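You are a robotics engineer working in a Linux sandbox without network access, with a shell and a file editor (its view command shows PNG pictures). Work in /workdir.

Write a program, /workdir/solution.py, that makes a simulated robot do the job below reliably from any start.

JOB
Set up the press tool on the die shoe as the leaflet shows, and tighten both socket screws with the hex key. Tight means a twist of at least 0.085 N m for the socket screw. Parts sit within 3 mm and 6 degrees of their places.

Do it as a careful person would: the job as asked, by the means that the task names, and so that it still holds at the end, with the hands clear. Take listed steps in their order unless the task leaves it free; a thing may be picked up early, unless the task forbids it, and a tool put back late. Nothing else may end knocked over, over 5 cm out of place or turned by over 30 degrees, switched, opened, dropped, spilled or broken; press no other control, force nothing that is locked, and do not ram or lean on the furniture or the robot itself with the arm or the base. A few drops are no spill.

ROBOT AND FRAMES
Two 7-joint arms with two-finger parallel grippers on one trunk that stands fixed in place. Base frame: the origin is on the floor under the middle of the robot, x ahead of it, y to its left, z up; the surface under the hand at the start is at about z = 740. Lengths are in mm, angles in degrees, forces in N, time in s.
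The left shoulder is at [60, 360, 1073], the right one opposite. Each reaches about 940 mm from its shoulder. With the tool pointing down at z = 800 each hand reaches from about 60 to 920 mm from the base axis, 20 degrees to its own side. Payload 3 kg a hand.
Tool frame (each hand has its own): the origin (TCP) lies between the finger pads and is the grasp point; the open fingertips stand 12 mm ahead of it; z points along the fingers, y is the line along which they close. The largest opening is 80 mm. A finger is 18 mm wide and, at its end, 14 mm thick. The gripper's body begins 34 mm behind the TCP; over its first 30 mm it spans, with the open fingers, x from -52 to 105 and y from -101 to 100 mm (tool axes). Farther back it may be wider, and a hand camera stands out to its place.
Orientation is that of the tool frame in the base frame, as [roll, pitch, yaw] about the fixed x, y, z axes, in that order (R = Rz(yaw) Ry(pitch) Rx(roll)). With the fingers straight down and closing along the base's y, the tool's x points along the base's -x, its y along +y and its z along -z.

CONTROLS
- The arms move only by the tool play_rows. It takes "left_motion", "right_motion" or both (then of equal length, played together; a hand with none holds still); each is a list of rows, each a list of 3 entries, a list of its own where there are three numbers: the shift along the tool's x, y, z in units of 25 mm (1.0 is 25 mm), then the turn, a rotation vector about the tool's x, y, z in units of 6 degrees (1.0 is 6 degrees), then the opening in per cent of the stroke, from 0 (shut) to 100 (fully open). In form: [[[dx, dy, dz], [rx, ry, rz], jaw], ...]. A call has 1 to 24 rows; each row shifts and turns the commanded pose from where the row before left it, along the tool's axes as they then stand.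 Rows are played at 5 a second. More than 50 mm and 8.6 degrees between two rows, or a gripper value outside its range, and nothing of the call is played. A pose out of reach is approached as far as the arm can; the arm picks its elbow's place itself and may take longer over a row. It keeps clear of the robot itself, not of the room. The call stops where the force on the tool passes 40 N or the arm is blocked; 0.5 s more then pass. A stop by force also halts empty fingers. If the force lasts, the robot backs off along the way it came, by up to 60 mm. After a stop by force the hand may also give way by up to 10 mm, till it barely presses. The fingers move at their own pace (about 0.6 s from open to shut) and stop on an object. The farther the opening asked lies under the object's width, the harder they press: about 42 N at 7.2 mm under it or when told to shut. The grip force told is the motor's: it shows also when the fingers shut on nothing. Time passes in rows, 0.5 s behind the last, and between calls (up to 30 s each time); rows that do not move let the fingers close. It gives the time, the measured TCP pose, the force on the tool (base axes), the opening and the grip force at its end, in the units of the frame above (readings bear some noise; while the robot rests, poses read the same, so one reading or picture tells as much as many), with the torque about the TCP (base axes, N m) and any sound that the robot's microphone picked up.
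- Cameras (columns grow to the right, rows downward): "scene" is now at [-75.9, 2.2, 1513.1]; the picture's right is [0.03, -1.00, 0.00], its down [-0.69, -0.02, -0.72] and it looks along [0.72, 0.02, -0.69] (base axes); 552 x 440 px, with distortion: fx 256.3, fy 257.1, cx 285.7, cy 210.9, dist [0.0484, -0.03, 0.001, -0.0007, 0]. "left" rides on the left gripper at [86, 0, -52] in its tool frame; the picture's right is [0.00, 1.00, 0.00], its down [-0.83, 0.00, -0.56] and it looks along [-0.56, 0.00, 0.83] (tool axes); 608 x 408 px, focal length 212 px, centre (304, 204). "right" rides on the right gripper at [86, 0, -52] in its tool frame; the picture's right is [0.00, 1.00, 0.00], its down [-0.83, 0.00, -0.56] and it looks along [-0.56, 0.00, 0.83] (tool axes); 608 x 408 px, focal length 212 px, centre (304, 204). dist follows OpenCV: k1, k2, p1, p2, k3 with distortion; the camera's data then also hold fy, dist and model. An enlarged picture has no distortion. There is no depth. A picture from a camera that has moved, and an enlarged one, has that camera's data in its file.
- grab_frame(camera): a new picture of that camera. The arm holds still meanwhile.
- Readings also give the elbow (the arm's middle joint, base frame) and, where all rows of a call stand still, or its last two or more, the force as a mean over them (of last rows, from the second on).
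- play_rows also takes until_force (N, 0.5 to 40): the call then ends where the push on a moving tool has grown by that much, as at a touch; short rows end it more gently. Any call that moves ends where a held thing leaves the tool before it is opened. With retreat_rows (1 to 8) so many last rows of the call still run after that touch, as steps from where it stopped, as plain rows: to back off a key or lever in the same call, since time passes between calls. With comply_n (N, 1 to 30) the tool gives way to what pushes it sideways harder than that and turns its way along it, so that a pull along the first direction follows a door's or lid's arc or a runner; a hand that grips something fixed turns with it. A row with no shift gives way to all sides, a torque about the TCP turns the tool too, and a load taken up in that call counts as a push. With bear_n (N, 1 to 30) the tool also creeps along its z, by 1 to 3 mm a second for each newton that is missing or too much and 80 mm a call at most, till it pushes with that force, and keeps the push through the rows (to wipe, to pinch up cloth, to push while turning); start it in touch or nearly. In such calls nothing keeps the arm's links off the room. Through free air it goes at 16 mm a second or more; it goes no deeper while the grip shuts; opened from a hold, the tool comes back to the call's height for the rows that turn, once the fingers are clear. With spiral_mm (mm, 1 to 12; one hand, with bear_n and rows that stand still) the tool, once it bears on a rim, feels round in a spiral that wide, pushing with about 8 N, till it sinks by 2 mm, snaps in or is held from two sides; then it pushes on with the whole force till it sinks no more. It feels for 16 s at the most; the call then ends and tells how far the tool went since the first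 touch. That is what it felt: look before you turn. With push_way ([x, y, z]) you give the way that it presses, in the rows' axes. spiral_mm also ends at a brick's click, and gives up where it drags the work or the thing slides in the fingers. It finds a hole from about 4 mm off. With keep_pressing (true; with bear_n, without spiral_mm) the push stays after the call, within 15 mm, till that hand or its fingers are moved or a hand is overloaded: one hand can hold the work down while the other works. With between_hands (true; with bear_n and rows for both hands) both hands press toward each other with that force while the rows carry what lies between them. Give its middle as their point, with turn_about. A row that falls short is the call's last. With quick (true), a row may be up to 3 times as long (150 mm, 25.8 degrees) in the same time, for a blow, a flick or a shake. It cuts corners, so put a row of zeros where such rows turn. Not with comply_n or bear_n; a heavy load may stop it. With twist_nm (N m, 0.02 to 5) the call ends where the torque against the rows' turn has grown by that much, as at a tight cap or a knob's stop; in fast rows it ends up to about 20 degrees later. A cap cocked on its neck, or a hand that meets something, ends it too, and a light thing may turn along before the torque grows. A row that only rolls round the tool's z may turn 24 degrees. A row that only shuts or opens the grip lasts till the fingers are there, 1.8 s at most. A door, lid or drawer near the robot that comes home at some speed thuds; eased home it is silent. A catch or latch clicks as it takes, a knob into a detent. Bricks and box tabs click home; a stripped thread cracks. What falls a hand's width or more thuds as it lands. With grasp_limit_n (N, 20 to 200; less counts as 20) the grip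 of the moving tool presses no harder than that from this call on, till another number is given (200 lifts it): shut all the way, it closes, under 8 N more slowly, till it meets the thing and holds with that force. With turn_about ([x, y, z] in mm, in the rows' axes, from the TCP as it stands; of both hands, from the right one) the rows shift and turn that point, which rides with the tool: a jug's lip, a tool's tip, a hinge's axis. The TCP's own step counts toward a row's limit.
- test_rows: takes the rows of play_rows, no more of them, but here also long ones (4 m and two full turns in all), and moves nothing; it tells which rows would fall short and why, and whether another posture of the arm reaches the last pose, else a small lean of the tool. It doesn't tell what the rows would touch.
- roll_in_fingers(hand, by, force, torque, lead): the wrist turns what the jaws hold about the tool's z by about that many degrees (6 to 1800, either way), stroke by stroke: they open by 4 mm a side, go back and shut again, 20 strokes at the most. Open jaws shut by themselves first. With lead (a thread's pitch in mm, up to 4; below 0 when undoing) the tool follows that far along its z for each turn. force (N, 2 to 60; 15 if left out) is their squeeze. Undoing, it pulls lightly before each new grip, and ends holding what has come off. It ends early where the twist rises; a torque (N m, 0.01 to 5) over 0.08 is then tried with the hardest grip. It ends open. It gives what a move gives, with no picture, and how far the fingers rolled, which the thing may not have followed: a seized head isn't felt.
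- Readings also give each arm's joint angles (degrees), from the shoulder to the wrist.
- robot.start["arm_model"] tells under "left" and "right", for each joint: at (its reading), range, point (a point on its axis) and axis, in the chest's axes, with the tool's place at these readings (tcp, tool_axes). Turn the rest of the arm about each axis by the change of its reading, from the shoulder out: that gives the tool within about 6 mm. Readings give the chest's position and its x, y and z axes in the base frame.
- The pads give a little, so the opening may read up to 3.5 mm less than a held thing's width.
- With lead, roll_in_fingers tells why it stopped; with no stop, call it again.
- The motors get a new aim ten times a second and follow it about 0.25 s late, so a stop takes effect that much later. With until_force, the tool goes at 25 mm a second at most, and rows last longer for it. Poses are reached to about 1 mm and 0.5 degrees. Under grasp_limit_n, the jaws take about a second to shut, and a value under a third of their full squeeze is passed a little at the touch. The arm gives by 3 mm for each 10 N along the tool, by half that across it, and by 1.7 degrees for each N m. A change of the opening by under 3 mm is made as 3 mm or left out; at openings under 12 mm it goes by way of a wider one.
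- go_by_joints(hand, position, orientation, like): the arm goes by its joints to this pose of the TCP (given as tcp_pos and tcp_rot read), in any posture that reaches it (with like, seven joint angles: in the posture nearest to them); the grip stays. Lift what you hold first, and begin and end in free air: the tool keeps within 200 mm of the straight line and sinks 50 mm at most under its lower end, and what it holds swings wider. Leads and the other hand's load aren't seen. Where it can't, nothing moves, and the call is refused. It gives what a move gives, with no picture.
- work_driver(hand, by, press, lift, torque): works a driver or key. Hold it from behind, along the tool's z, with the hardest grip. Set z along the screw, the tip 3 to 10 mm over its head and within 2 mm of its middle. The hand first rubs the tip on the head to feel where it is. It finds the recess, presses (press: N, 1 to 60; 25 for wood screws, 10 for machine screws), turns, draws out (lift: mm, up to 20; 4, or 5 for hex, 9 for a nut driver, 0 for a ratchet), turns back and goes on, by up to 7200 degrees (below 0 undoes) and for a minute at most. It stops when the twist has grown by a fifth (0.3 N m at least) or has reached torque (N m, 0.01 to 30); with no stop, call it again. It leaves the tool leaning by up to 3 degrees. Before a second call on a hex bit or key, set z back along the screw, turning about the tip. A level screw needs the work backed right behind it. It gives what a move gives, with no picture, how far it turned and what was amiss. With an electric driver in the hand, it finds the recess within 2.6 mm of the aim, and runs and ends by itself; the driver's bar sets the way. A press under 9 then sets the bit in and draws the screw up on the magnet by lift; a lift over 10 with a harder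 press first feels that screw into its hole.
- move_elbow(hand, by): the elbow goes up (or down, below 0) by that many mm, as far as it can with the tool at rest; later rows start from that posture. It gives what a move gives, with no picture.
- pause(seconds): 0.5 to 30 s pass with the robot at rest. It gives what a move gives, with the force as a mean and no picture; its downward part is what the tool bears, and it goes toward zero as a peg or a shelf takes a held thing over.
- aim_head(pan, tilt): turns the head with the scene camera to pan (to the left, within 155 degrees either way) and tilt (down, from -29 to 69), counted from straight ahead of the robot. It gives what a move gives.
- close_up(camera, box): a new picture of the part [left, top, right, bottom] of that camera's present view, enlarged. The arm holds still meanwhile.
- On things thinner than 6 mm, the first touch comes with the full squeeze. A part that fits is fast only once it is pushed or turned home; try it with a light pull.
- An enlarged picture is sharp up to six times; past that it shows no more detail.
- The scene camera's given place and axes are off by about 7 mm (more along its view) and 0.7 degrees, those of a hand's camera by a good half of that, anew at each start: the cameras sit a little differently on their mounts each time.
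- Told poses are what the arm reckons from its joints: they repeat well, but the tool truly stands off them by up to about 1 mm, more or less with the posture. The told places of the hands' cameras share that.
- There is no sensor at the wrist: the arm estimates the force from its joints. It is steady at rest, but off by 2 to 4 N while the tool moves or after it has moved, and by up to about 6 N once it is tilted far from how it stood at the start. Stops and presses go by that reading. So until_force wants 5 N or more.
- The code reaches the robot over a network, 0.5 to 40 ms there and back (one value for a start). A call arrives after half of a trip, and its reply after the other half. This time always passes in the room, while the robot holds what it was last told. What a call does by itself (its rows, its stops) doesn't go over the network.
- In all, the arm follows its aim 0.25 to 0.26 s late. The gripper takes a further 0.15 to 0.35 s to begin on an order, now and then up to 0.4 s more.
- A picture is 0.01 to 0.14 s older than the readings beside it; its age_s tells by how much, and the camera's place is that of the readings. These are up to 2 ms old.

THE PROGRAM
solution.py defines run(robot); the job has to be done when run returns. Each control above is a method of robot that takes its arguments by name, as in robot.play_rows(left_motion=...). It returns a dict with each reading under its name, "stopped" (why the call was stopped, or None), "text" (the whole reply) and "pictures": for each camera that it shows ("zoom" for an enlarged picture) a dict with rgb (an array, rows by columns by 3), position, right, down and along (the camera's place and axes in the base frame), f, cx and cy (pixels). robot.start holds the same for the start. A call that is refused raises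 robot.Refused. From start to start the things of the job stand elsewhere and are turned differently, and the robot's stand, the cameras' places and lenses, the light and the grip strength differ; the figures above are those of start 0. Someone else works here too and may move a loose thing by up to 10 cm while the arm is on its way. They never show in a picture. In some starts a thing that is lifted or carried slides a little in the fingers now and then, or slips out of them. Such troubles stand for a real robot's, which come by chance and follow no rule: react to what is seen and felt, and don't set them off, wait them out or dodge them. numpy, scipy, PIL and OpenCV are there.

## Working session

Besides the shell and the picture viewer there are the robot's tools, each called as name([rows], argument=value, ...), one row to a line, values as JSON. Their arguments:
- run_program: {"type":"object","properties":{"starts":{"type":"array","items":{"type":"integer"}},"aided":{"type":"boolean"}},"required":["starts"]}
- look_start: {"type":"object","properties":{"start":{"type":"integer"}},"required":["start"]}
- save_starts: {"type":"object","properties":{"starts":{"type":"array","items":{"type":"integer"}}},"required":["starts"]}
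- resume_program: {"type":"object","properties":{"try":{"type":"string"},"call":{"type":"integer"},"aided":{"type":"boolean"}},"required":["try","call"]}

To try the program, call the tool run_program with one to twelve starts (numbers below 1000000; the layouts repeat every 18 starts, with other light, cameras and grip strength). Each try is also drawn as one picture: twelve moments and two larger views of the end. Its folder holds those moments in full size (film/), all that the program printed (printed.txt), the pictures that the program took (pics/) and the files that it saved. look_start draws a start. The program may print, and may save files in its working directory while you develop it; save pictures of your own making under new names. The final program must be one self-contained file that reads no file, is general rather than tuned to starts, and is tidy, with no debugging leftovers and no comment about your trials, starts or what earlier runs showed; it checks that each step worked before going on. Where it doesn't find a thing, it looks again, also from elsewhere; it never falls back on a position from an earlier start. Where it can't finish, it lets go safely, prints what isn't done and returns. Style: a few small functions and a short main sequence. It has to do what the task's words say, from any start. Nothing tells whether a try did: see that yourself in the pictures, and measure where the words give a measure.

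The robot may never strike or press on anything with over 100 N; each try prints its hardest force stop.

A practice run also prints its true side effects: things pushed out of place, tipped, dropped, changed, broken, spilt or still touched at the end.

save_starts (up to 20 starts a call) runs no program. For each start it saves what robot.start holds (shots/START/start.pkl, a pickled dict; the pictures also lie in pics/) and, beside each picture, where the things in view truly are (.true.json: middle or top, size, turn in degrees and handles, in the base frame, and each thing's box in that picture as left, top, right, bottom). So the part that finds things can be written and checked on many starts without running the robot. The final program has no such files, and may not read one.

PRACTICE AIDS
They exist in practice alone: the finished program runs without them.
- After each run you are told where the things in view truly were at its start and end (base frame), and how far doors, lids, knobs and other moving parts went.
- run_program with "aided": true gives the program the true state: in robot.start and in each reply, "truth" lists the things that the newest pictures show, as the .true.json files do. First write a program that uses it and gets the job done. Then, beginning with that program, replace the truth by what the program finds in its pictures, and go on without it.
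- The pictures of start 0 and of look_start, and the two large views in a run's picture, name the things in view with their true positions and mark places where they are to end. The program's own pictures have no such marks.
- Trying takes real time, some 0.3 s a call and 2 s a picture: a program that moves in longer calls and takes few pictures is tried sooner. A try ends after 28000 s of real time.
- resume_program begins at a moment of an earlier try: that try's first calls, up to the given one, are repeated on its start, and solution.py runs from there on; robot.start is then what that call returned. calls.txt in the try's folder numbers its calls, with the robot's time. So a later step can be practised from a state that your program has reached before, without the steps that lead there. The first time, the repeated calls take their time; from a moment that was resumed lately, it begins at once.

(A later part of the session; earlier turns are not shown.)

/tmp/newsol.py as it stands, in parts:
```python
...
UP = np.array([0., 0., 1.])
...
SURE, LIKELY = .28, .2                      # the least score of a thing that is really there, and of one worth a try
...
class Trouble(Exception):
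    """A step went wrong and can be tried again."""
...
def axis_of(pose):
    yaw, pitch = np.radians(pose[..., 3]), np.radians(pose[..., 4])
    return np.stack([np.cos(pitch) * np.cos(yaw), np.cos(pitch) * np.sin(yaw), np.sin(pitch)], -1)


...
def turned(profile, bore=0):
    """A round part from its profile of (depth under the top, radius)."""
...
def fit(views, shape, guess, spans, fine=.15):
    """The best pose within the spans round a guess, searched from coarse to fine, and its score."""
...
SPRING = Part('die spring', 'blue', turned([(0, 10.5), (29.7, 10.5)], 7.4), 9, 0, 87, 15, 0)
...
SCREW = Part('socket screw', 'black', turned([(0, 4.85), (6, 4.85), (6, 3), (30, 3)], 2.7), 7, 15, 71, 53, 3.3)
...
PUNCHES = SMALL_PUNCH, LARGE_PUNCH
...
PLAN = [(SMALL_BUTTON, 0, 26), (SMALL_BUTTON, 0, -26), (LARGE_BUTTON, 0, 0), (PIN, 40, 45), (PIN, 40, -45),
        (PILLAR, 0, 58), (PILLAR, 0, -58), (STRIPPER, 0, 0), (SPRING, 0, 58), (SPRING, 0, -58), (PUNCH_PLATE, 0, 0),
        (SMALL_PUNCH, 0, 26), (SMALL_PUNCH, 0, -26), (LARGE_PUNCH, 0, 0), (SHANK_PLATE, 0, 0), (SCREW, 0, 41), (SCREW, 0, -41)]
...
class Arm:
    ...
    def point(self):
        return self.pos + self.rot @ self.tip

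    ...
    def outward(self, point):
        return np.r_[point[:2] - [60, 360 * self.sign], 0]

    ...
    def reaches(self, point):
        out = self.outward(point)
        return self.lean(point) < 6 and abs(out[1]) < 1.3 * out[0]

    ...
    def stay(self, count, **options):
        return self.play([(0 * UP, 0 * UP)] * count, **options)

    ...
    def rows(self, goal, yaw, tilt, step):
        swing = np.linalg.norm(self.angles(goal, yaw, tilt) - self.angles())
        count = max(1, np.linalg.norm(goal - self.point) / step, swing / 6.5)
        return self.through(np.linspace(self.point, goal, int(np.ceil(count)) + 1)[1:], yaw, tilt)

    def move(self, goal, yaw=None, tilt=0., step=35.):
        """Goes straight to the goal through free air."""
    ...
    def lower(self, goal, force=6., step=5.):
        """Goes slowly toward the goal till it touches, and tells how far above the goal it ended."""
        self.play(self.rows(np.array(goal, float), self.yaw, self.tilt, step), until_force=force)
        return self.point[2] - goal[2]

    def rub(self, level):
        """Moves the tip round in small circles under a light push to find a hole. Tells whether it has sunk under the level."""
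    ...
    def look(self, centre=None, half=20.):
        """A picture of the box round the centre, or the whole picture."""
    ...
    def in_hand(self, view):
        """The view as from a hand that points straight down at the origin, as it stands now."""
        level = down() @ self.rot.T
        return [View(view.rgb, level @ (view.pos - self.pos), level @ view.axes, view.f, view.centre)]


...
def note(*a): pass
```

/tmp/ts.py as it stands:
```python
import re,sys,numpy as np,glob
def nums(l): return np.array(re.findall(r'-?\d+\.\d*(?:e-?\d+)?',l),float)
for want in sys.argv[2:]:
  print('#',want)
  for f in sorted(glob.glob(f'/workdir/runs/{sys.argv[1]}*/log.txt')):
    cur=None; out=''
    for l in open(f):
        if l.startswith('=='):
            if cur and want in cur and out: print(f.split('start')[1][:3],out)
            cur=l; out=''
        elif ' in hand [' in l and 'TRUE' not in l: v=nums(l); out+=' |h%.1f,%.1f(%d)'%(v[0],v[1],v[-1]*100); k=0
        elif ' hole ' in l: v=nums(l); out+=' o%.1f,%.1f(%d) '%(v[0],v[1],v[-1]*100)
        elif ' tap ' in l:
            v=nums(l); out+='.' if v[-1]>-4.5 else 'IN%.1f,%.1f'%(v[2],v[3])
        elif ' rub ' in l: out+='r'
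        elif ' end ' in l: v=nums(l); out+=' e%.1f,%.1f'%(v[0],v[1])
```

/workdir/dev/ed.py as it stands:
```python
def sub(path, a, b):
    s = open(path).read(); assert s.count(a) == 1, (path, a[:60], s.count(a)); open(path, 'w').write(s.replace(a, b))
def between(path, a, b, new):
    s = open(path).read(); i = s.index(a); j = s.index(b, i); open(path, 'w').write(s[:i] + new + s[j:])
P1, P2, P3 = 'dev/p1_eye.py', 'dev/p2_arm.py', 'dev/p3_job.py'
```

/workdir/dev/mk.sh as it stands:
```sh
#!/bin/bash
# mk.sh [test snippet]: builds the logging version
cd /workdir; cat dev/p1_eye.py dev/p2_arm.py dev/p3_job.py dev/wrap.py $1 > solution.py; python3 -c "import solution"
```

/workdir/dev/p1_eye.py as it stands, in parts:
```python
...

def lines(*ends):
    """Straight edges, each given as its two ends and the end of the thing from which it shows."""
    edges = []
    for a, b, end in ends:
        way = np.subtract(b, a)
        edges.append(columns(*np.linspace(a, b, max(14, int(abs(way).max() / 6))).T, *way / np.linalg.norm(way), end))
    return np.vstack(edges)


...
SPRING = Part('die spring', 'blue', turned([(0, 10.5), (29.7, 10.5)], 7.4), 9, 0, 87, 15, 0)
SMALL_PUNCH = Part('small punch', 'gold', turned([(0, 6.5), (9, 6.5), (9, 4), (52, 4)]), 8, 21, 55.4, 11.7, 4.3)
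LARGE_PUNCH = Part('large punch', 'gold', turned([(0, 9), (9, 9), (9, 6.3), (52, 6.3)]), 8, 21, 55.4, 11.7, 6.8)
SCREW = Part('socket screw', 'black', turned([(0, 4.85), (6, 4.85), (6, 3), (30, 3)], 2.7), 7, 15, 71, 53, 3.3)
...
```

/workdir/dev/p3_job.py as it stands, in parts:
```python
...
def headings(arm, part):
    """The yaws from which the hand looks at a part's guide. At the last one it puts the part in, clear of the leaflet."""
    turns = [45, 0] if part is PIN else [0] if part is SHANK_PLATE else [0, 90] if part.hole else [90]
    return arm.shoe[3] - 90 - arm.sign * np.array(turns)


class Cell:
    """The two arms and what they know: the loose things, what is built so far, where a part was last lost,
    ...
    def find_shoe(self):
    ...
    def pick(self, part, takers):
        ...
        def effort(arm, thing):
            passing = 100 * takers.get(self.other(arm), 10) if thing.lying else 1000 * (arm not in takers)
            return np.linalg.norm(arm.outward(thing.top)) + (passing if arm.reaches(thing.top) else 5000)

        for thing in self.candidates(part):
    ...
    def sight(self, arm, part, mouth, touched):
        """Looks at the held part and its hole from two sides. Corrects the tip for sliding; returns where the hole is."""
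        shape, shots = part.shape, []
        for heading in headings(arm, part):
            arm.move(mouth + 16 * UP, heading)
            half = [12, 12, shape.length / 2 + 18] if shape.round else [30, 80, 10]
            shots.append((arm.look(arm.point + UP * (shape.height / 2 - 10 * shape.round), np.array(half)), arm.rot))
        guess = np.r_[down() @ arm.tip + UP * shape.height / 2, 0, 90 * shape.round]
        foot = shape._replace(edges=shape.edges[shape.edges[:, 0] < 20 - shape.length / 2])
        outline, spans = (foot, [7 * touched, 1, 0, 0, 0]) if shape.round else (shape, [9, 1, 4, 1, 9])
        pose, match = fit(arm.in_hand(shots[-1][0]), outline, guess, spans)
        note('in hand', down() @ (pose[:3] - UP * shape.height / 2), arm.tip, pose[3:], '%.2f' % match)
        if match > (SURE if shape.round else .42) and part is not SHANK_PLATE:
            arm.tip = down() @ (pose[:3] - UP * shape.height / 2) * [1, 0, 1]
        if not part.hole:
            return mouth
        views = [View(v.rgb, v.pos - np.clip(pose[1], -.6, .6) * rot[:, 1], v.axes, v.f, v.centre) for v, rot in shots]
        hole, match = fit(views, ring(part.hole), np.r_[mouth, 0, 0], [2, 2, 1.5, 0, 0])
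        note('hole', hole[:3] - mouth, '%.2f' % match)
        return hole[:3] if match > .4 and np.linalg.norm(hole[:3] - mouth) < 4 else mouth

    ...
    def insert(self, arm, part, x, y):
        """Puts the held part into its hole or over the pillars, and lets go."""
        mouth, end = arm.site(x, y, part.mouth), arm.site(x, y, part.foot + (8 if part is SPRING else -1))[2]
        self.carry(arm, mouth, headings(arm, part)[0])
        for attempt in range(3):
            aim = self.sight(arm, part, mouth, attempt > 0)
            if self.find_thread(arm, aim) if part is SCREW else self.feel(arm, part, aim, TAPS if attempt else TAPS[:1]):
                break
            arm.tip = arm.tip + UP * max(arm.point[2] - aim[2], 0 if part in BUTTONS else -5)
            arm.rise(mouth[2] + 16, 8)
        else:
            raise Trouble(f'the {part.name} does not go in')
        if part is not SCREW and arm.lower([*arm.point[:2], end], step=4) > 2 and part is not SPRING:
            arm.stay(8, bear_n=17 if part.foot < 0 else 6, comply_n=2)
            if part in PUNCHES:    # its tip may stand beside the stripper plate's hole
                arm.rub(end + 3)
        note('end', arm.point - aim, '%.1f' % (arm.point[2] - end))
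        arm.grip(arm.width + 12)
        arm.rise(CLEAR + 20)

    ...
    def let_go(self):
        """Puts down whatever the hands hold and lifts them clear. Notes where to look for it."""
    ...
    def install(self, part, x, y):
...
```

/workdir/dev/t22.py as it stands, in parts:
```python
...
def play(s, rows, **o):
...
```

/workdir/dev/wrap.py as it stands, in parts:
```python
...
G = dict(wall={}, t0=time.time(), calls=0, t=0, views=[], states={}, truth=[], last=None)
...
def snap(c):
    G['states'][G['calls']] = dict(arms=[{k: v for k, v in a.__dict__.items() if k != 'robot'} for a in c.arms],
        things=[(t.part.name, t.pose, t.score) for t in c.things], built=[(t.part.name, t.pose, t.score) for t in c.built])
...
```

```bash
cd /workdir && cat > /tmp/e.py <<'EOF'
import sys; sys.path.insert(0,'dev')
from ed import *
sub(P1, '''def lines(*ends):''', '''def punch(head, shank):
    """A punch from the radii of its head and its shank."""
    return turned([(0, head - .6), (.6, head), (9, head), (9, shank), (50.8, shank), (52, shank - 1.2)])._replace(slope=4)


def lines(*ends):''')
sub(P1, "turned([(0, 6.5), (9, 6.5), (9, 4), (52, 4)])", "punch(6.5, 4)")
sub(P1, "turned([(0, 9), (9, 9), (9, 6.3), (52, 6.3)])", "punch(9, 6.3)")
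sub(P3, '''        shape, shots = part.shape, []
        for heading in headings(arm, part):
            arm.move(mouth + 16 * UP, heading)
            half = [12, 12, shape.length / 2 + 18] if shape.round else [30, 80, 10]
            shots.append((arm.look(arm.point + UP * (shape.height / 2 - 10 * shape.round), np.array(half)), arm.rot))
''', '''        shape, shots, held = part.shape, [], []
        hover = max(16, (part.hole + 1) * (arm.tip[2] + 52) / 40)    # so that its foot doesn't hide the hole
        half = np.array([12, 12, (shape.length + hover) / 2 + 10] if shape.round else [30, 80, 10])
        for heading in headings(arm, part):
            arm.move(mouth + hover * UP, heading)
            shots.append((arm.look(arm.point + UP * (shape.height - (hover + 4) * shape.round) / 2, half), arm.rot))
            held += arm.in_hand(shots[-1][0])
''')
sub(P3, '''        outline, spans = (foot, [7 * touched, 1, 0, 0, 0]) if shape.round else (shape, [9, 1, 4, 1, 9])
        pose, match = fit(arm.in_hand(shots[-1][0]), outline, guess, spans)
''', '''        swing = 7 * (touched or part in PUNCHES)
        outline, spans = (foot, [swing, 1, 0, 0, 0]) if shape.round else (shape, [9, 1, 4, 1, 9])
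        pose, match = fit(held, outline, guess, spans)
''')
sub(P3, "if match > .4 and np.linalg.norm(hole[:3] - mouth) < 4", "if match > SURE and np.linalg.norm(hole[:3] - mouth) < 4")
sub(P3, '''        if part is not SCREW and arm.lower([*arm.point[:2], end], step=4) > 2 and part is not SPRING:
            arm.stay(8, bear_n=17 if part.foot < 0 else 6, comply_n=2)
            if part in PUNCHES:    # its tip may stand beside the stripper plate's hole
                arm.rub(end + 3)
''', '''        if part in PUNCHES and abs(arm.tip[0]) > 2.5:    # it has swung between the pads; its hole sets it upright again
            note('straighten', arm.tip)
            arm.tip[0] = 0
            arm.play(arm.rows(np.r_[aim[:2], arm.point[2]], arm.yaw, 0, 1), bear_n=3)
        if part is not SCREW and arm.lower([*arm.point[:2], end], step=4) > 2 and part is not SPRING:
            arm.stay(8, bear_n=17 if part.foot < 0 else 6, comply_n=2)
            if part in PUNCHES and not arm.rub(end + 3) and arm.point[2] > end + 20:
                raise Trouble(f'the {part.name} does not slide down')
''')
sub(P3, '''            return np.linalg.norm(arm.outward(thing.top)) + (passing if arm.reaches(thing.top) else 5000)
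''', '''            spot = thing.top - thing.lying * thing.neck * axis_of(thing.pose)
            return np.linalg.norm(arm.outward(spot)) + (passing if arm.reaches(spot) else 5000)
''')
EOF
python3 /tmp/e.py && cat > dev/t25.py <<'EOF'
def job(robot):
    c = Cell(robot); c.find_shoe()
    try:
        for step in PLAN: c.install(*step)
        snap(c)
    except (Failure, Trouble) as e: print('FAILED', G['calls'], e); snap(c); c.let_go()
EOF
dev/mk.sh dev/t25.py; python3 /tmp/ts.py 057 "guide pillar" "small die" "large die" "gauge" "screw" | cut -c1-200 | head -130
```

```text
# guide pillar
500  |h0.0,0.2(56) o0.3,0.1(70) IN-0.2,-0.2 e0.1,0.4
500  |h0.0,0.3(49) o0.2,-0.1(72) IN-0.6,-0.2 e0.1,-0.3
501  |h0.0,0.2(52) o-0.0,0.0(57) IN-0.3,-0.2 e0.5,-0.3
501  |h0.0,-0.7(41) o-0.8,0.3(53) IN-0.2,0.2 e0.3,-0.5
502  |h0.0,-0.5(48) o-0.7,-0.2(49) . |h-1.9,0.1(52) o-0.3,-0.1(56) IN0.1,0.2 e0.7,2.0
502  |h0.0,-0.4(36) o-0.7,0.3(50) . |h-3.0,0.1(53) o-0.1,-0.1(52) ........... |h4.8,0.5(56) o-0.2,-0.4(37) IN-0.5,0.0 e0.1,-0.2
503  |h0.0,-0.4(37) o-0.2,0.2(57) IN-0.7,-0.1 e-0.5,0.3
503  |h0.0,-0.3(34) o0.5,0.6(68) . |h-2.0,-0.1(54) o0.8,0.4(69) IN-0.1,0.1 e-0.1,-0.2
504  |h0.0,-0.1(53) o-0.6,0.1(69) IN0.2,-0.8 e-0.6,0.1
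504  |h0.0,-0.6(45) o-0.0,0.4(56) IN-0.5,0.3 e-0.2,0.8
505  |h0.0,-0.1(56) o0.2,-0.2(68) IN-0.0,0.5 e0.3,0.2
505  |h0.0,0.2(45) o0.1,-0.4(71) IN-0.2,0.4 e0.1,0.3
506  |h0.0,0.4(37) o0.4,-0.2(50) IN0.0,-0.0 e-0.5,0.2
506  |h0.0,-0.3(40) o0.1,0.0(60) IN-0.2,0.1 e0.5,0.0
507  |h0.0,-0.8(48) o-1.1,0.8(53) . |h-1.0,0.1(55) o-0.8,0.3(68) IN-0.1,0.1 e0.8,0.8
507  |h0.0,0.0(52) o1.1,0.3(59) IN-0.0,-0.1 e0.7,-0.4
508  |h0.0,-0.2(59) o-0.4,0.1(75) IN-0.4,0.0 e-0.4,0.1
508  |h0.0,0.9(37) o0.7,-0.5(46) IN-0.3,-0.4 e0.1,0.1
509  |h0.0,-0.2(48) o-0.3,-0.2(56) IN0.5,-0.3 e0.2,0.1
509  |h0.0,0.3(43) o0.6,-0.5(62) IN-0.0,-0.3 e0.0,0.4
510  |h0.0,0.3(56) o-0.7,0.2(63) IN0.3,-0.1 e0.3,-0.1
510  |h0.0,0.7(36) o1.3,-0.3(62) IN0.8,0.2 e0.5,0.5
511  |h0.0,-0.1(48) o0.3,-0.1(65) IN0.1,0.5 e1.4,0.7
511  |h0.0,0.4(41) o-0.2,-0.3(46) IN-0.5,0.3 e0.1,0.1
# small die
500  |h0.0,0.1(49) o0.4,0.1(69) . e-0.0,-0.1
500  |h0.0,0.4(30) o0.1,-0.2(76) . e0.2,0.9
501  |h0.0,0.2(26) o-0.0,-0.1(56) IN0.5,0.5 e0.4,0.7
501  |h0.0,-0.1(34) o-0.2,-0.1(65) IN0.3,0.6 e0.4,0.7
502  |h0.0,0.3(49) o-0.1,-0.1(60) IN-0.2,-0.3 e0.2,0.7
502  |h0.0,0.1(39) o-0.2,0.1(77) . |h-0.3,0.3(53) o-0.4,-0.0(82) .. e0.1,-1.4
503  |h0.0,0.3(43) o-0.4,-0.1(73) . e0.4,-0.7
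503  |h0.0,-0.3(49) o0.1,0.2(49) IN-0.1,-0.1 e-0.1,0.4
504  |h0.0,-0.6(56) o-0.9,-0.1(56) IN0.9,1.2 e0.4,1.6
504  |h0.0,-0.4(30) o0.0,0.1(68) IN0.4,0.1 e0.4,1.4
505  |h0.0,0.1(32) o0.1,-0.1(62) IN0.5,0.7 e0.3,0.5
505  |h0.0,-0.1(52) o-0.1,-0.7(56) IN0.1,0.4 e0.1,0.4
506  |h0.0,-0.1(22) o-0.0,-0.1(65) IN0.4,2.2 e0.1,2.0
506  |h0.0,0.2(42) o0.1,-0.2(62) IN0.2,0.6 e0.3,1.1
507  |h0.0,0.4(26) o-0.3,0.0(83) IN0.1,-0.6 e0.4,-0.6
507  |h0.0,0.0(41) o0.2,0.2(66) . e0.4,0.6
508  |h0.0,-0.5(42) o-0.2,0.5(64) IN0.2,0.5 e0.2,0.3
508  |h0.0,-0.1(25) o0.4,0.1(77) . |h-2.0,-0.3(54) o-0.0,0.1(79) IN0.2,-0.7 e-0.1,-0.2
509  |h0.0,-0.3(56) o-0.1,-0.2(72) IN0.4,0.2 e0.0,0.6
509  |h0.0,-0.3(51) o-0.1,0.0(71) . |h0.0,-0.5(48) o-0.3,-0.1(56) . e0.1,-0.3
510  |h0.0,-0.3(55) o-0.3,0.0(71) IN0.5,0.4 e0.1,1.2
510  |h0.0,-0.2(41) o0.3,-0.1(71) IN0.6,0.2 e0.0,1.4
511  |h0.0,0.3(24) o0.5,0.2(69) IN0.4,0.8 e0.5,0.5
511  |h0.0,0.6(24) o-0.2,-0.4(48) IN0.9,1.2 e0.9,1.2
# large die
500  |h0.0,0.8(14) o0.3,-0.2(44) . e0.3,-1.0
501  |h0.0,-0.2(24) o-0.1,0.0(56) IN0.4,0.3 e0.4,0.5
502  |h0.0,0.4(23) o-0.3,0.1(51) IN0.1,0.5 e-0.0,1.2
503  |h0.0,-0.3(41) o-0.5,-0.1(37) IN0.1,0.9 e-0.2,1.3
504  |h0.0,-0.8(28) o-0.1,0.2(57) IN-0.3,-0.8 e-0.2,-0.1
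505  |h0.0,-0.0(32) o-0.0,-0.4(55) . e0.4,-0.0
506  |h0.0,0.2(59) o-0.1,-0.3(50) IN0.3,0.6 e0.5,1.1
507  |h0.0,0.1(46) o-0.2,0.2(50) IN-0.1,0.5 e0.5,0.6
508  |h0.0,-0.4(41) o-0.3,-0.0(42) IN-0.2,-0.3 e0.1,-0.2
509  |h0.0,-0.5(25) o-0.1,0.0(53) IN0.1,0.5 e0.2,0.8
510  |h0.0,-0.5(56) o-0.2,-0.0(54) . e0.2,-0.2
511  |h0.0,0.1(54) o0.3,0.2(50) IN-0.4,-0.0 e-0.1,0.1
# gauge
500  |h0.0,0.3(67) o-0.0,-0.3(84) IN-0.5,0.3 e0.4,0.6
500  |h0.0,0.3(69) o-0.2,-0.5(73) IN-0.1,0.1 e0.2,0.2
501  |h0.0,-0.2(66) o0.3,-0.0(79) IN-0.2,0.1 e-0.1,0.2
501  |h0.0,0.0(66) o-0.3,-0.3(80) IN0.1,0.3 e-0.2,0.4
502  |h0.0,0.1(47) o-0.1,-0.1(82) IN0.1,-0.1 e0.0,-0.1
502  |h0.0,0.1(59) o-0.5,0.2(85) IN-0.2,-0.1 e-0.4,0.2
503  |h0.0,-0.1(63) o-0.3,0.4(74) . |h2.3,0.1(66) o-0.3,0.1(73) IN0.2,0.0 e-1.1,-0.3
503  |h0.0,-0.2(51) o0.6,0.5(78) IN-0.0,-0.2 e0.3,-0.1
504  |h0.0,-0.2(60) o-0.1,0.3(78) IN0.3,-0.4 e0.5,-0.7
504  |h0.0,-0.4(63) o-0.1,0.4(78) IN-0.6,-0.0 e-0.4,0.1
505  |h0.0,0.2(64) o0.4,-0.5(79) IN0.3,-0.3 e0.6,-0.1
505  |h0.0,0.1(55) o0.1,-0.3(82) IN-0.2,0.2 e0.1,0.1
506  |h0.0,0.1(55) o-0.5,0.3(73) IN0.6,-0.0 e0.5,0.1
506  |h0.0,0.3(52) o0.2,-0.5(67) IN0.2,-0.0 e0.4,-0.1
507  |h0.0,0.1(62) o-1.1,0.5(56) IN0.1,0.1 e2.1,0.5
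507  |h0.0,0.1(53) o0.3,0.5(78) IN0.2,-0.1 e1.2,0.2
508  |h0.0,-0.2(66) o-0.3,0.1(80) IN-0.1,0.4 e-0.1,0.1
508  |h0.0,-0.3(52) o0.2,0.3(79) IN0.2,-0.0 e0.4,0.2
509  |h0.0,-0.1(59) o0.4,0.2(80) . |h0.7,-0.1(63) o-0.3,-0.1(76) IN-0.5,0.2 e-0.7,0.2
509  |h0.0,-0.2(56) o-0.2,-0.1(76) IN0.1,-0.1 e0.5,0.3
510  |h0.0,-0.2(45) o-0.6,0.5(73) IN-0.7,-0.2 e-0.7,-0.0
510  |h0.0,-0.5(55) o0.3,0.4(75) IN-0.3,-0.4 e-0.4,-0.0
511  |h0.0,-0.2(43) o0.2,-0.2(77) IN0.0,0.4 e0.2,0.1
511  |h0.0,0.1(51) o-0.0,0.0(81) . |h0.5,-0.0(56) o0.2,-0.1(59) ..IN1.4,0.1 e-0.5,-0.1
# screw
500  |h0.0,0.1(44) o-0.6,0.3(59) IN-0.1,0.1r e-0.1,-1.0
500  |h0.0,0.9(47) o-0.6,-0.2(45) IN0.7,-0.1r e0.5,0.1
501  |h0.0,-0.4(50) o-0.8,0.2(49) IN0.2,0.1rr e0.4,-0.7
501  |h0.0,-0.2(53) o-1.1,1.0(56) IN-0.1,0.2 e-0.1,0.0
503  |h0.0,-0.1(51) o-1.2,0.5(69) IN0.2,0.1r e1.6,0.2
503  |h0.0,-0.4(57) o-0.3,-0.4(52) IN-1.1,-0.2 e-0.9,-0.1
504  |h0.0,0.1(38) o-0.7,-0.3(60) IN-0.1,0.5 e-0.0,0.7
504  |h0.0,0.3(34) o-0.3,-0.5(37) IN0.3,-0.3 e0.2,0.5
505  |h0.0,0.4(41) o0.1,0.0(57) .IN-0.2,-1.0r e0.2,-1.2
505  |h0.0,-0.0(43) o0.1,-0.4(48) IN0.4,0.7r e0.9,0.2
506  |h0.0,0.2(44) o0.0,0.1(64) IN0.2,-0.1rr e0.1,0.0
506  |h0.0,-0.2(39) o-0.7,1.2(56) IN-0.2,0.5r e0.0,-0.7
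507  |h0.0,-0.4(40) o-0.1,0.3(49) IN-0.7,-0.9r e0.3,-1.0
507  |h0.0,0.4(49) o1.6,0.1(47) IN-0.3,-0.3 e-0.2,-0.1
508  |h0.0,-0.3(52) o0.0,0.7(57) .IN-0.2,-1.0 e-0.1,-0.9
508  |h0.0,-0.2(43) o0.1,0.7(49) IN0.1,0.0r e0.4,-0.3
509  |h0.0,0.4(59) o-0.5,-0.4(44) IN0.7,0.1 e0.6,-0.1
509  |h0.0,-0.1(42) o-0.7,-0.0(56) IN0.2,0.3r e0.7,0.5
510  |h0.0,-0.3(53) o0.7,-0.2(57) IN-0.3,0.5 e-0.4,0.4
510  |h0.0,0.1(39) o1.4,-0.3(37) ........... |h-0.5,0.1(54) o1.7,-0.3(38) ........... |h0.4,0.3(47) o2.3,-0.7(38) ........... |h0.0,-0.3(62) o1.9,0.4(70) IN-0.1,0.5 e-0.6,-0.1
511  |h0.0,0.4(65) o1.5,0.1(53) IN0.3,-0.7r e0.5,-0.9
511  |h0.0,-0.4(38) o-0.2,0.6(39) ..IN0.2,1.0 e-0.4,0.6
```

run_program(starts=[400,401,405,413,502,503,507,510,511,305], aided=true)

```text
start 400: the program ran to its end; ended at 933 s after 566 calls; force stops 0; side effects: none; picture: runs/058_start400/film.png
truly, at the start (base frame, mm): large die button middle [444.0, -333.0, 778.0], turned -13.0 degrees; large punch middle [511.0, -358.0, 771.0], turned -90.0 degrees; small die button middle [584.0, -241.0, 778.0], turned 180.0 degrees; small punch middle [511.0, -248.0, 771.0], turned -90.0 degrees; small die button middle [550.0, -386.0, 778.0], turned -50.0 degrees; small punch middle [511.0, -303.0, 771.0], turned -90.0 degrees; guide pillar middle [667.0, -303.0, 800.0], turned -90.0 degrees; gauge pin middle [433.0, -413.0, 764.0], turned -90.0 degrees; die spring middle [630.0, -267.0, 781.0], turned 94.0 degrees; guide pillar middle [667.0, -358.0, 800.0], turned -90.0 degrees; gauge pin middle [511.0, -413.0, 764.0], turned -90.0 degrees; die spring middle [622.0, -361.0, 781.0], turned 95.0 degrees; stripper plate middle [553.0, 160.0, 764.0], turned -90.0 degrees; punch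 plate middle [468.0, 160.0, 767.0], turned -90.0 degrees; shank plate middle [638.0, 160.0, 778.0], turned -90.0 degrees; socket screw middle [589.0, -358.0, 766.0], turned -90.0 degrees
truly, at the end (base frame, mm): large die button middle [588.0, -80.0, 766.0], turned -15.0 degrees; large punch middle [589.0, -79.0, 806.0], turned -91.0 degrees; small die button middle [588.0, -106.0, 766.0], turned 179.0 degrees; small punch middle [589.0, -105.0, 806.0], turned -90.0 degrees; small die button middle [588.0, -54.0, 766.0], turned -61.0 degrees; small punch middle [588.0, -53.0, 806.0], turned -89.0 degrees; guide pillar middle [588.0, -22.0, 800.0], turned -91.0 degrees; die spring middle [588.0, -22.0, 798.0], turned 93.0 degrees; guide pillar middle [588.0, -137.0, 800.0], turned -90.0 degrees; gauge pin middle [628.0, -125.0, 773.0], turned 180.0 degrees; die spring middle [588.0, -137.0, 798.0], turned 96.0 degrees; stripper plate middle [588.0, -80.0, 780.0], turned -90.0 degrees; punch plate middle [589.0, -79.0, 818.0], turned -90.0 degrees; shank plate middle [589.0, -79.0, 848.0], turned -90.0 degrees; socket screw middle [589.0, -120.0, 836.0], turned -106.0 degrees; socket screw middle [588.0, -38.0, 836.0], turned -150.0 degrees
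END 566 933.0 {'play_rows': 716, 'close_up': 73, 'go_by_joints': 3} 879

start 401: the program ran to its end; ended at 1008 s after 609 calls; force stops 1, the hardest at 40 N; side effects: none; picture: runs/058_start401/film.png
truly, at the start (base frame, mm): large die button middle [716.0, -260.0, 778.0], turned 93.0 degrees; large punch middle [611.0, -308.0, 771.0], turned -90.0 degrees; small die button middle [646.0, -354.0, 778.0], turned 31.0 degrees; small punch middle [611.0, -198.0, 771.0], turned -90.0 degrees; small die button middle [565.0, -235.0, 778.0], turned 45.0 degrees; small punch middle [611.0, -253.0, 771.0], turned -90.0 degrees; guide pillar middle [767.0, -253.0, 800.0], turned -90.0 degrees; gauge pin middle [533.0, -363.0, 764.0], turned -90.0 degrees; die spring middle [755.0, -209.0, 781.0], turned -129.0 degrees; guide pillar middle [767.0, -308.0, 800.0], turned -90.0 degrees; gauge pin middle [611.0, -363.0, 764.0], turned -90.0 degrees; die spring middle [663.0, -207.0, 781.0], turned 84.0 degrees; stripper plate middle [653.0, 210.0, 764.0], turned -90.0 degrees; punch plate middle [568.0, 210.0, 767.0], turned -90.0 degrees; shank plate middle [738.0, 210.0, 778.0], turned -90.0 degrees; socket screw middle [689.0, -308.0, 766.0], turned -90.0 degrees
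truly, at the end (base frame, mm): large die button middle [688.0, -30.0, 766.0], turned -147.0 degrees; large punch middle [688.0, -30.0, 806.0], turned -90.0 degrees; small die button middle [688.0, -4.0, 766.0], turned 13.0 degrees; small punch middle [689.0, -56.0, 806.0], turned -90.0 degrees; small die button middle [688.0, -56.0, 766.0], turned 45.0 degrees; small punch middle [688.0, -4.0, 806.0], turned -90.0 degrees; guide pillar middle [689.0, -88.0, 800.0], turned -90.0 degrees; die spring middle [688.0, -88.0, 798.0], turned -127.0 degrees; guide pillar middle [688.0, 28.0, 800.0], turned -93.0 degrees; die spring middle [688.0, 29.0, 798.0], turned 83.0 degrees; stripper plate middle [688.0, -29.0, 780.0], turned -90.0 degrees; punch plate middle [688.0, -30.0, 818.0], turned -89.0 degrees; shank plate middle [688.0, -30.0, 848.0], turned -89.0 degrees; socket screw middle [689.0, -71.0, 836.0], turned -85.0 degrees; socket screw middle [688.0, 11.0, 836.0], turned -151.0 degrees; wing nut middle [593.0, 445.0, 762.0], turned -90.0 degrees
END 609 1007.8 {'play_rows': 960, 'close_up': 72, 'go_by_joints': 1} 1140

start 405: the program ran to its end; ended at 872 s after 546 calls; force stops 0; side effects: none; picture: runs/058_start405/film.png
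truly, at the start (base frame, mm): large die button middle [469.0, -263.0, 778.0], turned 180.0 degrees; large punch middle [561.0, -358.0, 771.0], turned -90.0 degrees; small die button middle [658.0, -258.0, 778.0], turned 126.0 degrees; small punch middle [561.0, -248.0, 771.0], turned -90.0 degrees; small die button middle [515.0, -280.0, 778.0], turned -20.0 degrees; small punch middle [561.0, -303.0, 771.0], turned -90.0 degrees; guide pillar middle [717.0, -303.0, 800.0], turned -90.0 degrees; gauge pin middle [483.0, -413.0, 764.0], turned -90.0 degrees; die spring middle [657.0, -298.0, 781.0], turned -169.0 degrees; guide pillar middle [717.0, -358.0, 800.0], turned -90.0 degrees; gauge pin middle [561.0, -413.0, 764.0], turned -90.0 degrees; die spring middle [499.0, -367.0, 781.0], turned -168.0 degrees; stripper plate middle [603.0, 160.0, 764.0], turned -90.0 degrees; punch plate middle [518.0, 160.0, 767.0], turned -90.0 degrees; shank plate middle [688.0, 160.0, 778.0], turned -90.0 degrees; socket screw middle [639.0, -358.0, 766.0], turned -90.0 degrees
truly, at the end (base frame, mm): large die button middle [638.0, -80.0, 766.0], turned 180.0 degrees; large punch middle [638.0, -79.0, 806.0], turned -90.0 degrees; small die button middle [638.0, -106.0, 766.0], turned 126.0 degrees; small punch middle [638.0, -105.0, 806.0], turned -90.0 degrees; small die button middle [638.0, -54.0, 766.0], turned -11.0 degrees; small punch middle [638.0, -53.0, 806.0], turned -90.0 degrees; guide pillar middle [638.0, -137.0, 800.0], turned -90.0 degrees; die spring middle [639.0, -138.0, 798.0], turned -168.0 degrees; guide pillar middle [638.0, -21.0, 800.0], turned -90.0 degrees; gauge pin middle [678.0, -125.0, 773.0], turned 173.0 degrees; die spring middle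 [638.0, -22.0, 798.0], turned -167.0 degrees; stripper plate middle [638.0, -79.0, 780.0], turned -90.0 degrees; punch plate middle [638.0, -79.0, 818.0], turned -90.0 degrees; shank plate middle [638.0, -79.0, 848.0], turned -90.0 degrees; socket screw middle [638.0, -120.0, 836.0], turned -90.0 degrees; socket screw middle [638.0, -38.0, 836.0], turned -144.0 degrees
END 546 872.4 {'play_rows': 690, 'close_up': 66, 'go_by_joints': 1} 861

start 413: the program ran to its end; ended at 1091 s after 667 calls; force stops 1, the hardest at 40 N; side effects: none; picture: runs/058_start413/film.png
truly, at the start (base frame, mm): large die button middle [605.0, -158.0, 778.0], turned -90.0 degrees; large punch middle [661.0, -208.0, 771.0], turned -90.0 degrees; small die button middle [699.0, -193.0, 778.0], turned 134.0 degrees; small punch middle [661.0, -98.0, 771.0], turned -90.0 degrees; small die button middle [763.0, -179.0, 778.0], turned -3.0 degrees; small punch middle [661.0, -153.0, 771.0], turned -90.0 degrees; guide pillar middle [817.0, -153.0, 800.0], turned -90.0 degrees; gauge pin middle [583.0, -263.0, 764.0], turned -90.0 degrees; die spring middle [792.0, -93.0, 781.0], turned 9.0 degrees; guide pillar middle [817.0, -208.0, 800.0], turned -90.0 degrees; gauge pin middle [661.0, -263.0, 764.0], turned -90.0 degrees; die spring middle [616.0, -112.0, 781.0], turned -175.0 degrees; stripper plate middle [703.0, 310.0, 764.0], turned -90.0 degrees; punch plate middle [618.0, 310.0, 767.0], turned -90.0 degrees; shank plate middle [788.0, 310.0, 778.0], turned -90.0 degrees; socket screw middle [739.0, -208.0, 766.0], turned -90.0 degrees
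truly, at the end (base frame, mm): large die button middle [738.0, 70.0, 766.0], turned -90.0 degrees; large punch middle [738.0, 70.0, 806.0], turned -91.0 degrees; small die button middle [738.0, 96.0, 766.0], turned -166.0 degrees; small punch middle [737.0, 44.0, 806.0], turned -91.0 degrees; small die button middle [738.0, 44.0, 766.0], turned -82.0 degrees; small punch middle [738.0, 96.0, 806.0], turned -91.0 degrees; guide pillar middle [737.0, 12.0, 800.0], turned -91.0 degrees; gauge pin middle [778.0, 25.0, 773.0], turned 0.0 degrees; die spring middle [739.0, 128.0, 798.0], turned 23.0 degrees; guide pillar middle [738.0, 128.0, 800.0], turned -91.0 degrees; gauge pin middle [778.0, 115.0, 773.0], turned -90.0 degrees; die spring middle [738.0, 12.0, 798.0], turned -179.0 degrees; stripper plate middle [738.0, 70.0, 781.0], turned -90.0 degrees; punch plate middle [738.0, 70.0, 818.0], turned -91.0 degrees; shank plate middle [737.0, 70.0, 848.0], turned -91.0 degrees; socket screw middle [737.0, 29.0, 836.0], turned -107.0 degrees
END 667 1090.7 {'play_rows': 824, 'close_up': 76, 'go_by_joints': 1} 1013

start 502: the program ran to its end; ended at 988 s after 595 calls; force stops 0; side effects: none; picture: runs/058_start502/film.png
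truly, at the start (base frame, mm): large die button middle [574.0, -180.0, 778.0], turned -83.0 degrees; large punch middle [611.0, -258.0, 771.0], turned -90.0 degrees; small die button middle [576.0, -298.0, 778.0], turned 109.0 degrees; small punch middle [611.0, -148.0, 771.0], turned -90.0 degrees; small die button middle [649.0, -213.0, 778.0], turned -66.0 degrees; small punch middle [611.0, -203.0, 771.0], turned -90.0 degrees; guide pillar middle [767.0, -203.0, 800.0], turned -90.0 degrees; gauge pin middle [533.0, -313.0, 764.0], turned -90.0 degrees; die spring middle [551.0, -250.0, 781.0], turned -153.0 degrees; guide pillar middle [767.0, -258.0, 800.0], turned -90.0 degrees; gauge pin middle [611.0, -313.0, 764.0], turned -90.0 degrees; die spring middle [700.0, -193.0, 781.0], turned 120.0 degrees; stripper plate middle [653.0, 260.0, 764.0], turned -90.0 degrees; punch plate middle [570.0, 260.0, 767.0], turned -89.0 degrees; shank plate middle [738.0, 260.0, 778.0], turned -90.0 degrees; socket screw middle [689.0, -258.0, 766.0], turned -90.0 degrees
truly, at the end (base frame, mm): large die button middle [688.0, 20.0, 766.0], turned -82.0 degrees; large punch middle [688.0, 21.0, 806.0], turned -90.0 degrees; small die button middle [688.0, -6.0, 766.0], turned 106.0 degrees; small punch middle [688.0, -5.0, 806.0], turned -89.0 degrees; small die button middle [688.0, 46.0, 766.0], turned -92.0 degrees; small punch middle [688.0, 47.0, 806.0], turned -89.0 degrees; guide pillar middle [688.0, -38.0, 800.0], turned -91.0 degrees; gauge pin middle [728.0, -25.0, 773.0], turned 180.0 degrees; die spring middle [688.0, 78.0, 798.0], turned -160.0 degrees; guide pillar middle [688.0, 78.0, 800.0], turned -90.0 degrees; gauge pin middle [728.0, 65.0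, 773.0], turned 179.0 degrees; die spring middle [689.0, -37.0, 798.0], turned 111.0 degrees; stripper plate middle [688.0, 20.0, 780.0], turned -90.0 degrees; punch plate middle [688.0, 21.0, 818.0], turned -89.0 degrees; shank plate middle [688.0, 21.0, 848.0], turned -90.0 degrees; socket screw middle [688.0, -20.0, 836.0], turned -90.0 degrees
large die button: the fingers did not get the large die button; looking again
END 595 987.5 {'play_rows': 794, 'close_up': 74, 'go_by_joints': 1} 1012

start 503: the program ran to its end; ended at 1076 s after 640 calls; force stops 0; side effects: none; picture: runs/058_start503/film.png
truly, at the start (base frame, mm): large die button middle [605.0, -158.0, 778.0], turned -90.0 degrees; large punch middle [661.0, -208.0, 771.0], turned -90.0 degrees; small die button middle [699.0, -193.0, 778.0], turned 134.0 degrees; small punch middle [661.0, -98.0, 771.0], turned -90.0 degrees; small die button middle [763.0, -179.0, 778.0], turned -3.0 degrees; small punch middle [661.0, -153.0, 771.0], turned -90.0 degrees; guide pillar middle [817.0, -153.0, 800.0], turned -90.0 degrees; gauge pin middle [583.0, -263.0, 764.0], turned -90.0 degrees; die spring middle [792.0, -93.0, 781.0], turned 9.0 degrees; guide pillar middle [817.0, -208.0, 800.0], turned -90.0 degrees; gauge pin middle [661.0, -263.0, 764.0], turned -90.0 degrees; die spring middle [616.0, -111.0, 781.0], turned -175.0 degrees; stripper plate middle [703.0, 310.0, 764.0], turned -90.0 degrees; punch plate middle [618.0, 310.0, 767.0], turned -90.0 degrees; shank plate middle [788.0, 310.0, 778.0], turned -90.0 degrees; socket screw middle [739.0, -208.0, 766.0], turned -90.0 degrees
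truly, at the end (base frame, mm): large die button middle [738.0, 70.0, 766.0], turned -90.0 degrees; large punch middle [738.0, 70.0, 806.0], turned -89.0 degrees; small die button middle [738.0, 96.0, 766.0], turned 159.0 degrees; small punch middle [738.0, 44.0, 806.0], turned -89.0 degrees; small die button middle [738.0, 44.0, 766.0], turned -81.0 degrees; small punch middle [738.0, 96.0, 806.0], turned -90.0 degrees; guide pillar middle [738.0, 128.0, 800.0], turned -89.0 degrees; die spring middle [739.0, 12.0, 798.0], turned 25.0 degrees; guide pillar middle [738.0, 12.0, 800.0], turned -89.0 degrees; die spring middle [737.0, 129.0, 798.0], turned -174.0 degrees; stripper plate middle [738.0, 70.0, 781.0], turned -90.0 degrees; punch plate middle [738.0, 70.0, 818.0], turned -90.0 degrees; shank plate middle [738.0, 70.0, 848.0], turned -90.0 degrees; socket screw middle [738.0, 29.0, 836.0], turned -90.0 degrees; socket screw middle [738.0, 111.0, 836.0], turned -141.0 degrees; spindle washer middle [588.0, 510.0, 763.0], turned -90.0 degrees
shank plate: it slipped out of the fingers; looking again
END 640 1076.1 {'play_rows': 823, 'close_up': 73, 'go_by_joints': 1} 1014

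start 507: the program ran to its end; ended at 1334 s after 705 calls; force stops 0; side effects: none; picture: runs/058_start507/film.png
truly, at the start (base frame, mm): large die button middle [622.0, -315.0, 778.0], turned -25.0 degrees; large punch middle [661.0, -308.0, 771.0], turned -90.0 degrees; small die button middle [728.0, -195.0, 778.0], turned -3.0 degrees; small punch middle [661.0, -198.0, 771.0], turned -90.0 degrees; small die button middle [767.0, -230.0, 778.0], turned -115.0 degrees; small punch middle [661.0, -253.0, 771.0], turned -90.0 degrees; guide pillar middle [817.0, -253.0, 800.0], turned -90.0 degrees; gauge pin middle [583.0, -363.0, 764.0], turned -90.0 degrees; die spring middle [706.0, -268.0, 781.0], turned 18.0 degrees; guide pillar middle [817.0, -308.0, 800.0], turned -90.0 degrees; gauge pin middle [661.0, -363.0, 764.0], turned -90.0 degrees; die spring middle [778.0, -290.0, 781.0], turned -177.0 degrees; stripper plate middle [703.0, 210.0, 764.0], turned -90.0 degrees; punch plate middle [618.0, 210.0, 767.0], turned -90.0 degrees; shank plate middle [788.0, 210.0, 778.0], turned -90.0 degrees; socket screw middle [739.0, -308.0, 766.0], turned -90.0 degrees
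truly, at the end (base frame, mm): large die button middle [738.0, -30.0, 766.0], turned -45.0 degrees; large punch middle [739.0, -30.0, 806.0], turned -90.0 degrees; small die button middle [738.0, -4.0, 766.0], turned -4.0 degrees; small punch middle [739.0, -3.0, 806.0], turned -90.0 degrees; small die button middle [738.0, -56.0, 766.0], turned 158.0 degrees; small punch middle [739.0, -55.0, 806.0], turned -90.0 degrees; guide pillar middle [738.0, 28.0, 800.0], turned -90.0 degrees; gauge pin middle [778.0, 15.0, 773.0], turned -179.0 degrees; die spring middle [738.0, -88.0, 798.0], turned 21.0 degrees; guide pillar middle [738.0, -88.0, 800.0], turned -146.0 degrees; gauge pin middle [778.0, -75.0, 773.0], turned 180.0 degrees; die spring middle [739.0, 28.0, 798.0], turned -159.0 degrees; stripper plate middle [738.0, -29.0, 781.0], turned -90.0 degrees; punch plate middle [739.0, -30.0, 818.0], turned -90.0 degrees; shank plate middle [738.0, -30.0, 848.0], turned -90.0 degrees; socket screw middle [739.0, 11.0, 836.0], turned -122.0 degrees
large die button: it slipped out of the fingers; looking again
guide pillar: it slipped out of the fingers; looking again
large punch: it slipped out of the fingers; looking again
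END 705 1333.7 {'play_rows': 944, 'close_up': 85, 'go_by_joints': 1} 1370

start 510: the program ran to its end; ended at 1024 s after 630 calls; force stops 0; side effects: none; picture: runs/058_start510/film.png
truly, at the start (base frame, mm): large die button middle [589.0, -265.0, 778.0], turned -166.0 degrees; large punch middle [661.0, -258.0, 771.0], turned -90.0 degrees; small die button middle [782.0, -163.0, 778.0], turned -42.0 degrees; small punch middle [661.0, -148.0, 771.0], turned -90.0 degrees; small die button middle [620.0, -214.0, 778.0], turned -34.0 degrees; small punch middle [661.0, -203.0, 771.0], turned -90.0 degrees; guide pillar middle [817.0, -203.0, 800.0], turned -90.0 degrees; gauge pin middle [583.0, -313.0, 764.0], turned -90.0 degrees; die spring middle [731.0, -222.0, 781.0], turned 96.0 degrees; guide pillar middle [817.0, -258.0, 800.0], turned -90.0 degrees; gauge pin middle [661.0, -313.0, 764.0], turned -90.0 degrees; die spring middle [587.0, -157.0, 781.0], turned -75.0 degrees; stripper plate middle [703.0, 260.0, 764.0], turned -90.0 degrees; punch plate middle [618.0, 260.0, 767.0], turned -90.0 degrees; shank plate middle [788.0, 260.0, 778.0], turned -90.0 degrees; socket screw middle [739.0, -258.0, 766.0], turned -90.0 degrees
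truly, at the end (base frame, mm): large die button middle [738.0, 20.0, 766.0], turned -166.0 degrees; large punch middle [739.0, 20.0, 806.0], turned -90.0 degrees; small die button middle [738.0, -6.0, 766.0], turned -45.0 degrees; small punch middle [739.0, -6.0, 806.0], turned -93.0 degrees; small die button middle [738.0, 46.0, 766.0], turned -45.0 degrees; small punch middle [739.0, 46.0, 806.0], turned -90.0 degrees; guide pillar middle [738.0, -38.0, 800.0], turned -91.0 degrees; gauge pin middle [778.0, -25.0, 773.0], turned 180.0 degrees; die spring middle [739.0, 79.0, 798.0], turned 97.0 degrees; guide pillar middle [738.0, 78.0, 800.0], turned -90.0 degrees; gauge pin middle [778.0, 65.0, 773.0], turned -90.0 degrees; die spring middle [739.0, -38.0, 798.0], turned -65.0 degrees; stripper plate middle [738.0, 21.0, 781.0], turned -90.0 degrees; punch plate middle [739.0, 20.0, 818.0], turned -90.0 degrees; shank plate middle [738.0, 20.0, 848.0], turned -90.0 degrees; socket screw middle [739.0, -21.0, 836.0], turned -93.0 degrees
END 630 1024.4 {'play_rows': 815, 'close_up': 78, 'go_by_joints': 1} 999

start 511: the program ran to its end; ended at 944 s after 583 calls; force stops 0; side effects: none; picture: runs/058_start511/film.png
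truly, at the start (base frame, mm): large die button middle [768.0, -167.0, 778.0], turned -31.0 degrees; large punch middle [661.0, -258.0, 771.0], turned -90.0 degrees; small die button middle [699.0, -179.0, 778.0], turned -143.0 degrees; small punch middle [661.0, -148.0, 771.0], turned -90.0 degrees; small die button middle [587.0, -152.0, 778.0], turned -56.0 degrees; small punch middle [661.0, -203.0, 771.0], turned -90.0 degrees; guide pillar middle [817.0, -203.0, 800.0], turned -90.0 degrees; gauge pin middle [583.0, -313.0, 764.0], turned -90.0 degrees; die spring middle [775.0, -269.0, 781.0], turned 18.0 degrees; guide pillar middle [817.0, -258.0, 800.0], turned -90.0 degrees; gauge pin middle [661.0, -313.0, 764.0], turned -90.0 degrees; die spring middle [845.0, -130.0, 781.0], turned -32.0 degrees; stripper plate middle [703.0, 260.0, 764.0], turned -90.0 degrees; punch plate middle [618.0, 260.0, 767.0], turned -90.0 degrees; shank plate middle [788.0, 260.0, 778.0], turned -90.0 degrees; socket screw middle [739.0, -258.0, 766.0], turned -90.0 degrees
truly, at the end (base frame, mm): large die button middle [738.0, 20.0, 766.0], turned -31.0 degrees; large punch middle [737.0, 20.0, 806.0], turned -91.0 degrees; small die button middle [738.0, -6.0, 766.0], turned -79.0 degrees; small punch middle [737.0, -6.0, 806.0], turned -91.0 degrees; small die button middle [738.0, 46.0, 766.0], turned -57.0 degrees; small punch middle [737.0, 46.0, 806.0], turned -91.0 degrees; guide pillar middle [737.0, -38.0, 800.0], turned -93.0 degrees; gauge pin middle [778.0, 65.0, 773.0], turned -96.0 degrees; die spring middle [738.0, 78.0, 798.0], turned 21.0 degrees; guide pillar middle [738.0, 78.0, 800.0], turned -88.0 degrees; gauge pin middle [778.0, -25.0,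 773.0], turned 180.0 degrees; die spring middle [737.0, -38.0, 798.0], turned 54.0 degrees; stripper plate middle [738.0, 20.0, 781.0], turned -90.0 degrees; punch plate middle [737.0, 20.0, 818.0], turned -90.0 degrees; shank plate middle [737.0, 20.0, 848.0], turned -90.0 degrees; socket screw middle [737.0, -21.0, 836.0], turned -97.0 degrees
END 583 944.3 {'play_rows': 711, 'close_up': 66, 'go_by_joints': 1} 904

start 305: the program ran to its end; ended at 1174 s after 711 calls; force stops 0; side effects: none; picture: runs/058_start305/film.png
truly, at the start (base frame, mm): large die button middle [605.0, -158.0, 778.0], turned -90.0 degrees; large punch middle [661.0, -208.0, 771.0], turned -90.0 degrees; small die button middle [699.0, -193.0, 778.0], turned 134.0 degrees; small punch middle [661.0, -98.0, 771.0], turned -90.0 degrees; small die button middle [763.0, -179.0, 778.0], turned -3.0 degrees; small punch middle [661.0, -153.0, 771.0], turned -90.0 degrees; guide pillar middle [817.0, -153.0, 800.0], turned -90.0 degrees; gauge pin middle [583.0, -263.0, 764.0], turned -90.0 degrees; die spring middle [792.0, -93.0, 781.0], turned 9.0 degrees; guide pillar middle [817.0, -208.0, 800.0], turned -90.0 degrees; gauge pin middle [661.0, -263.0, 764.0], turned -90.0 degrees; die spring middle [616.0, -111.0, 781.0], turned -175.0 degrees; stripper plate middle [703.0, 310.0, 764.0], turned -90.0 degrees; punch plate middle [618.0, 310.0, 767.0], turned -90.0 degrees; shank plate middle [788.0, 310.0, 778.0], turned -90.0 degrees; socket screw middle [739.0, -208.0, 766.0], turned -90.0 degrees
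truly, at the end (base frame, mm): large die button middle [738.0, 70.0, 766.0], turned -90.0 degrees; large punch middle [737.0, 70.0, 806.0], turned -88.0 degrees; small die button middle [738.0, 96.0, 766.0], turned -166.0 degrees; small punch middle [737.0, 44.0, 806.0], turned -79.0 degrees; small die button middle [738.0, 44.0, 766.0], turned -81.0 degrees; small punch middle [737.0, 96.0, 806.0], turned -84.0 degrees; guide pillar middle [738.0, 12.0, 800.0], turned -95.0 degrees; gauge pin middle [778.0, 115.0, 773.0], turned -8.0 degrees; die spring middle [737.0, 12.0, 798.0], turned 25.0 degrees; guide pillar middle [737.0, 128.0, 800.0], turned -79.0 degrees; gauge pin middle [778.0, 25.0, 773.0], turned -90.0 degrees; die spring middle [737.0, 128.0, 798.0], turned -180.0 degrees; stripper plate middle [737.0, 70.0, 780.0], turned -90.0 degrees; punch plate middle [737.0, 70.0, 818.0], turned -90.0 degrees; shank plate middle [737.0, 70.0, 848.0], turned -89.0 degrees; socket screw middle [737.0, 111.0, 836.0], turned -121.0 degrees
END 711 1173.8 {'play_rows': 1068, 'close_up': 75, 'go_by_joints': 1} 1262
```

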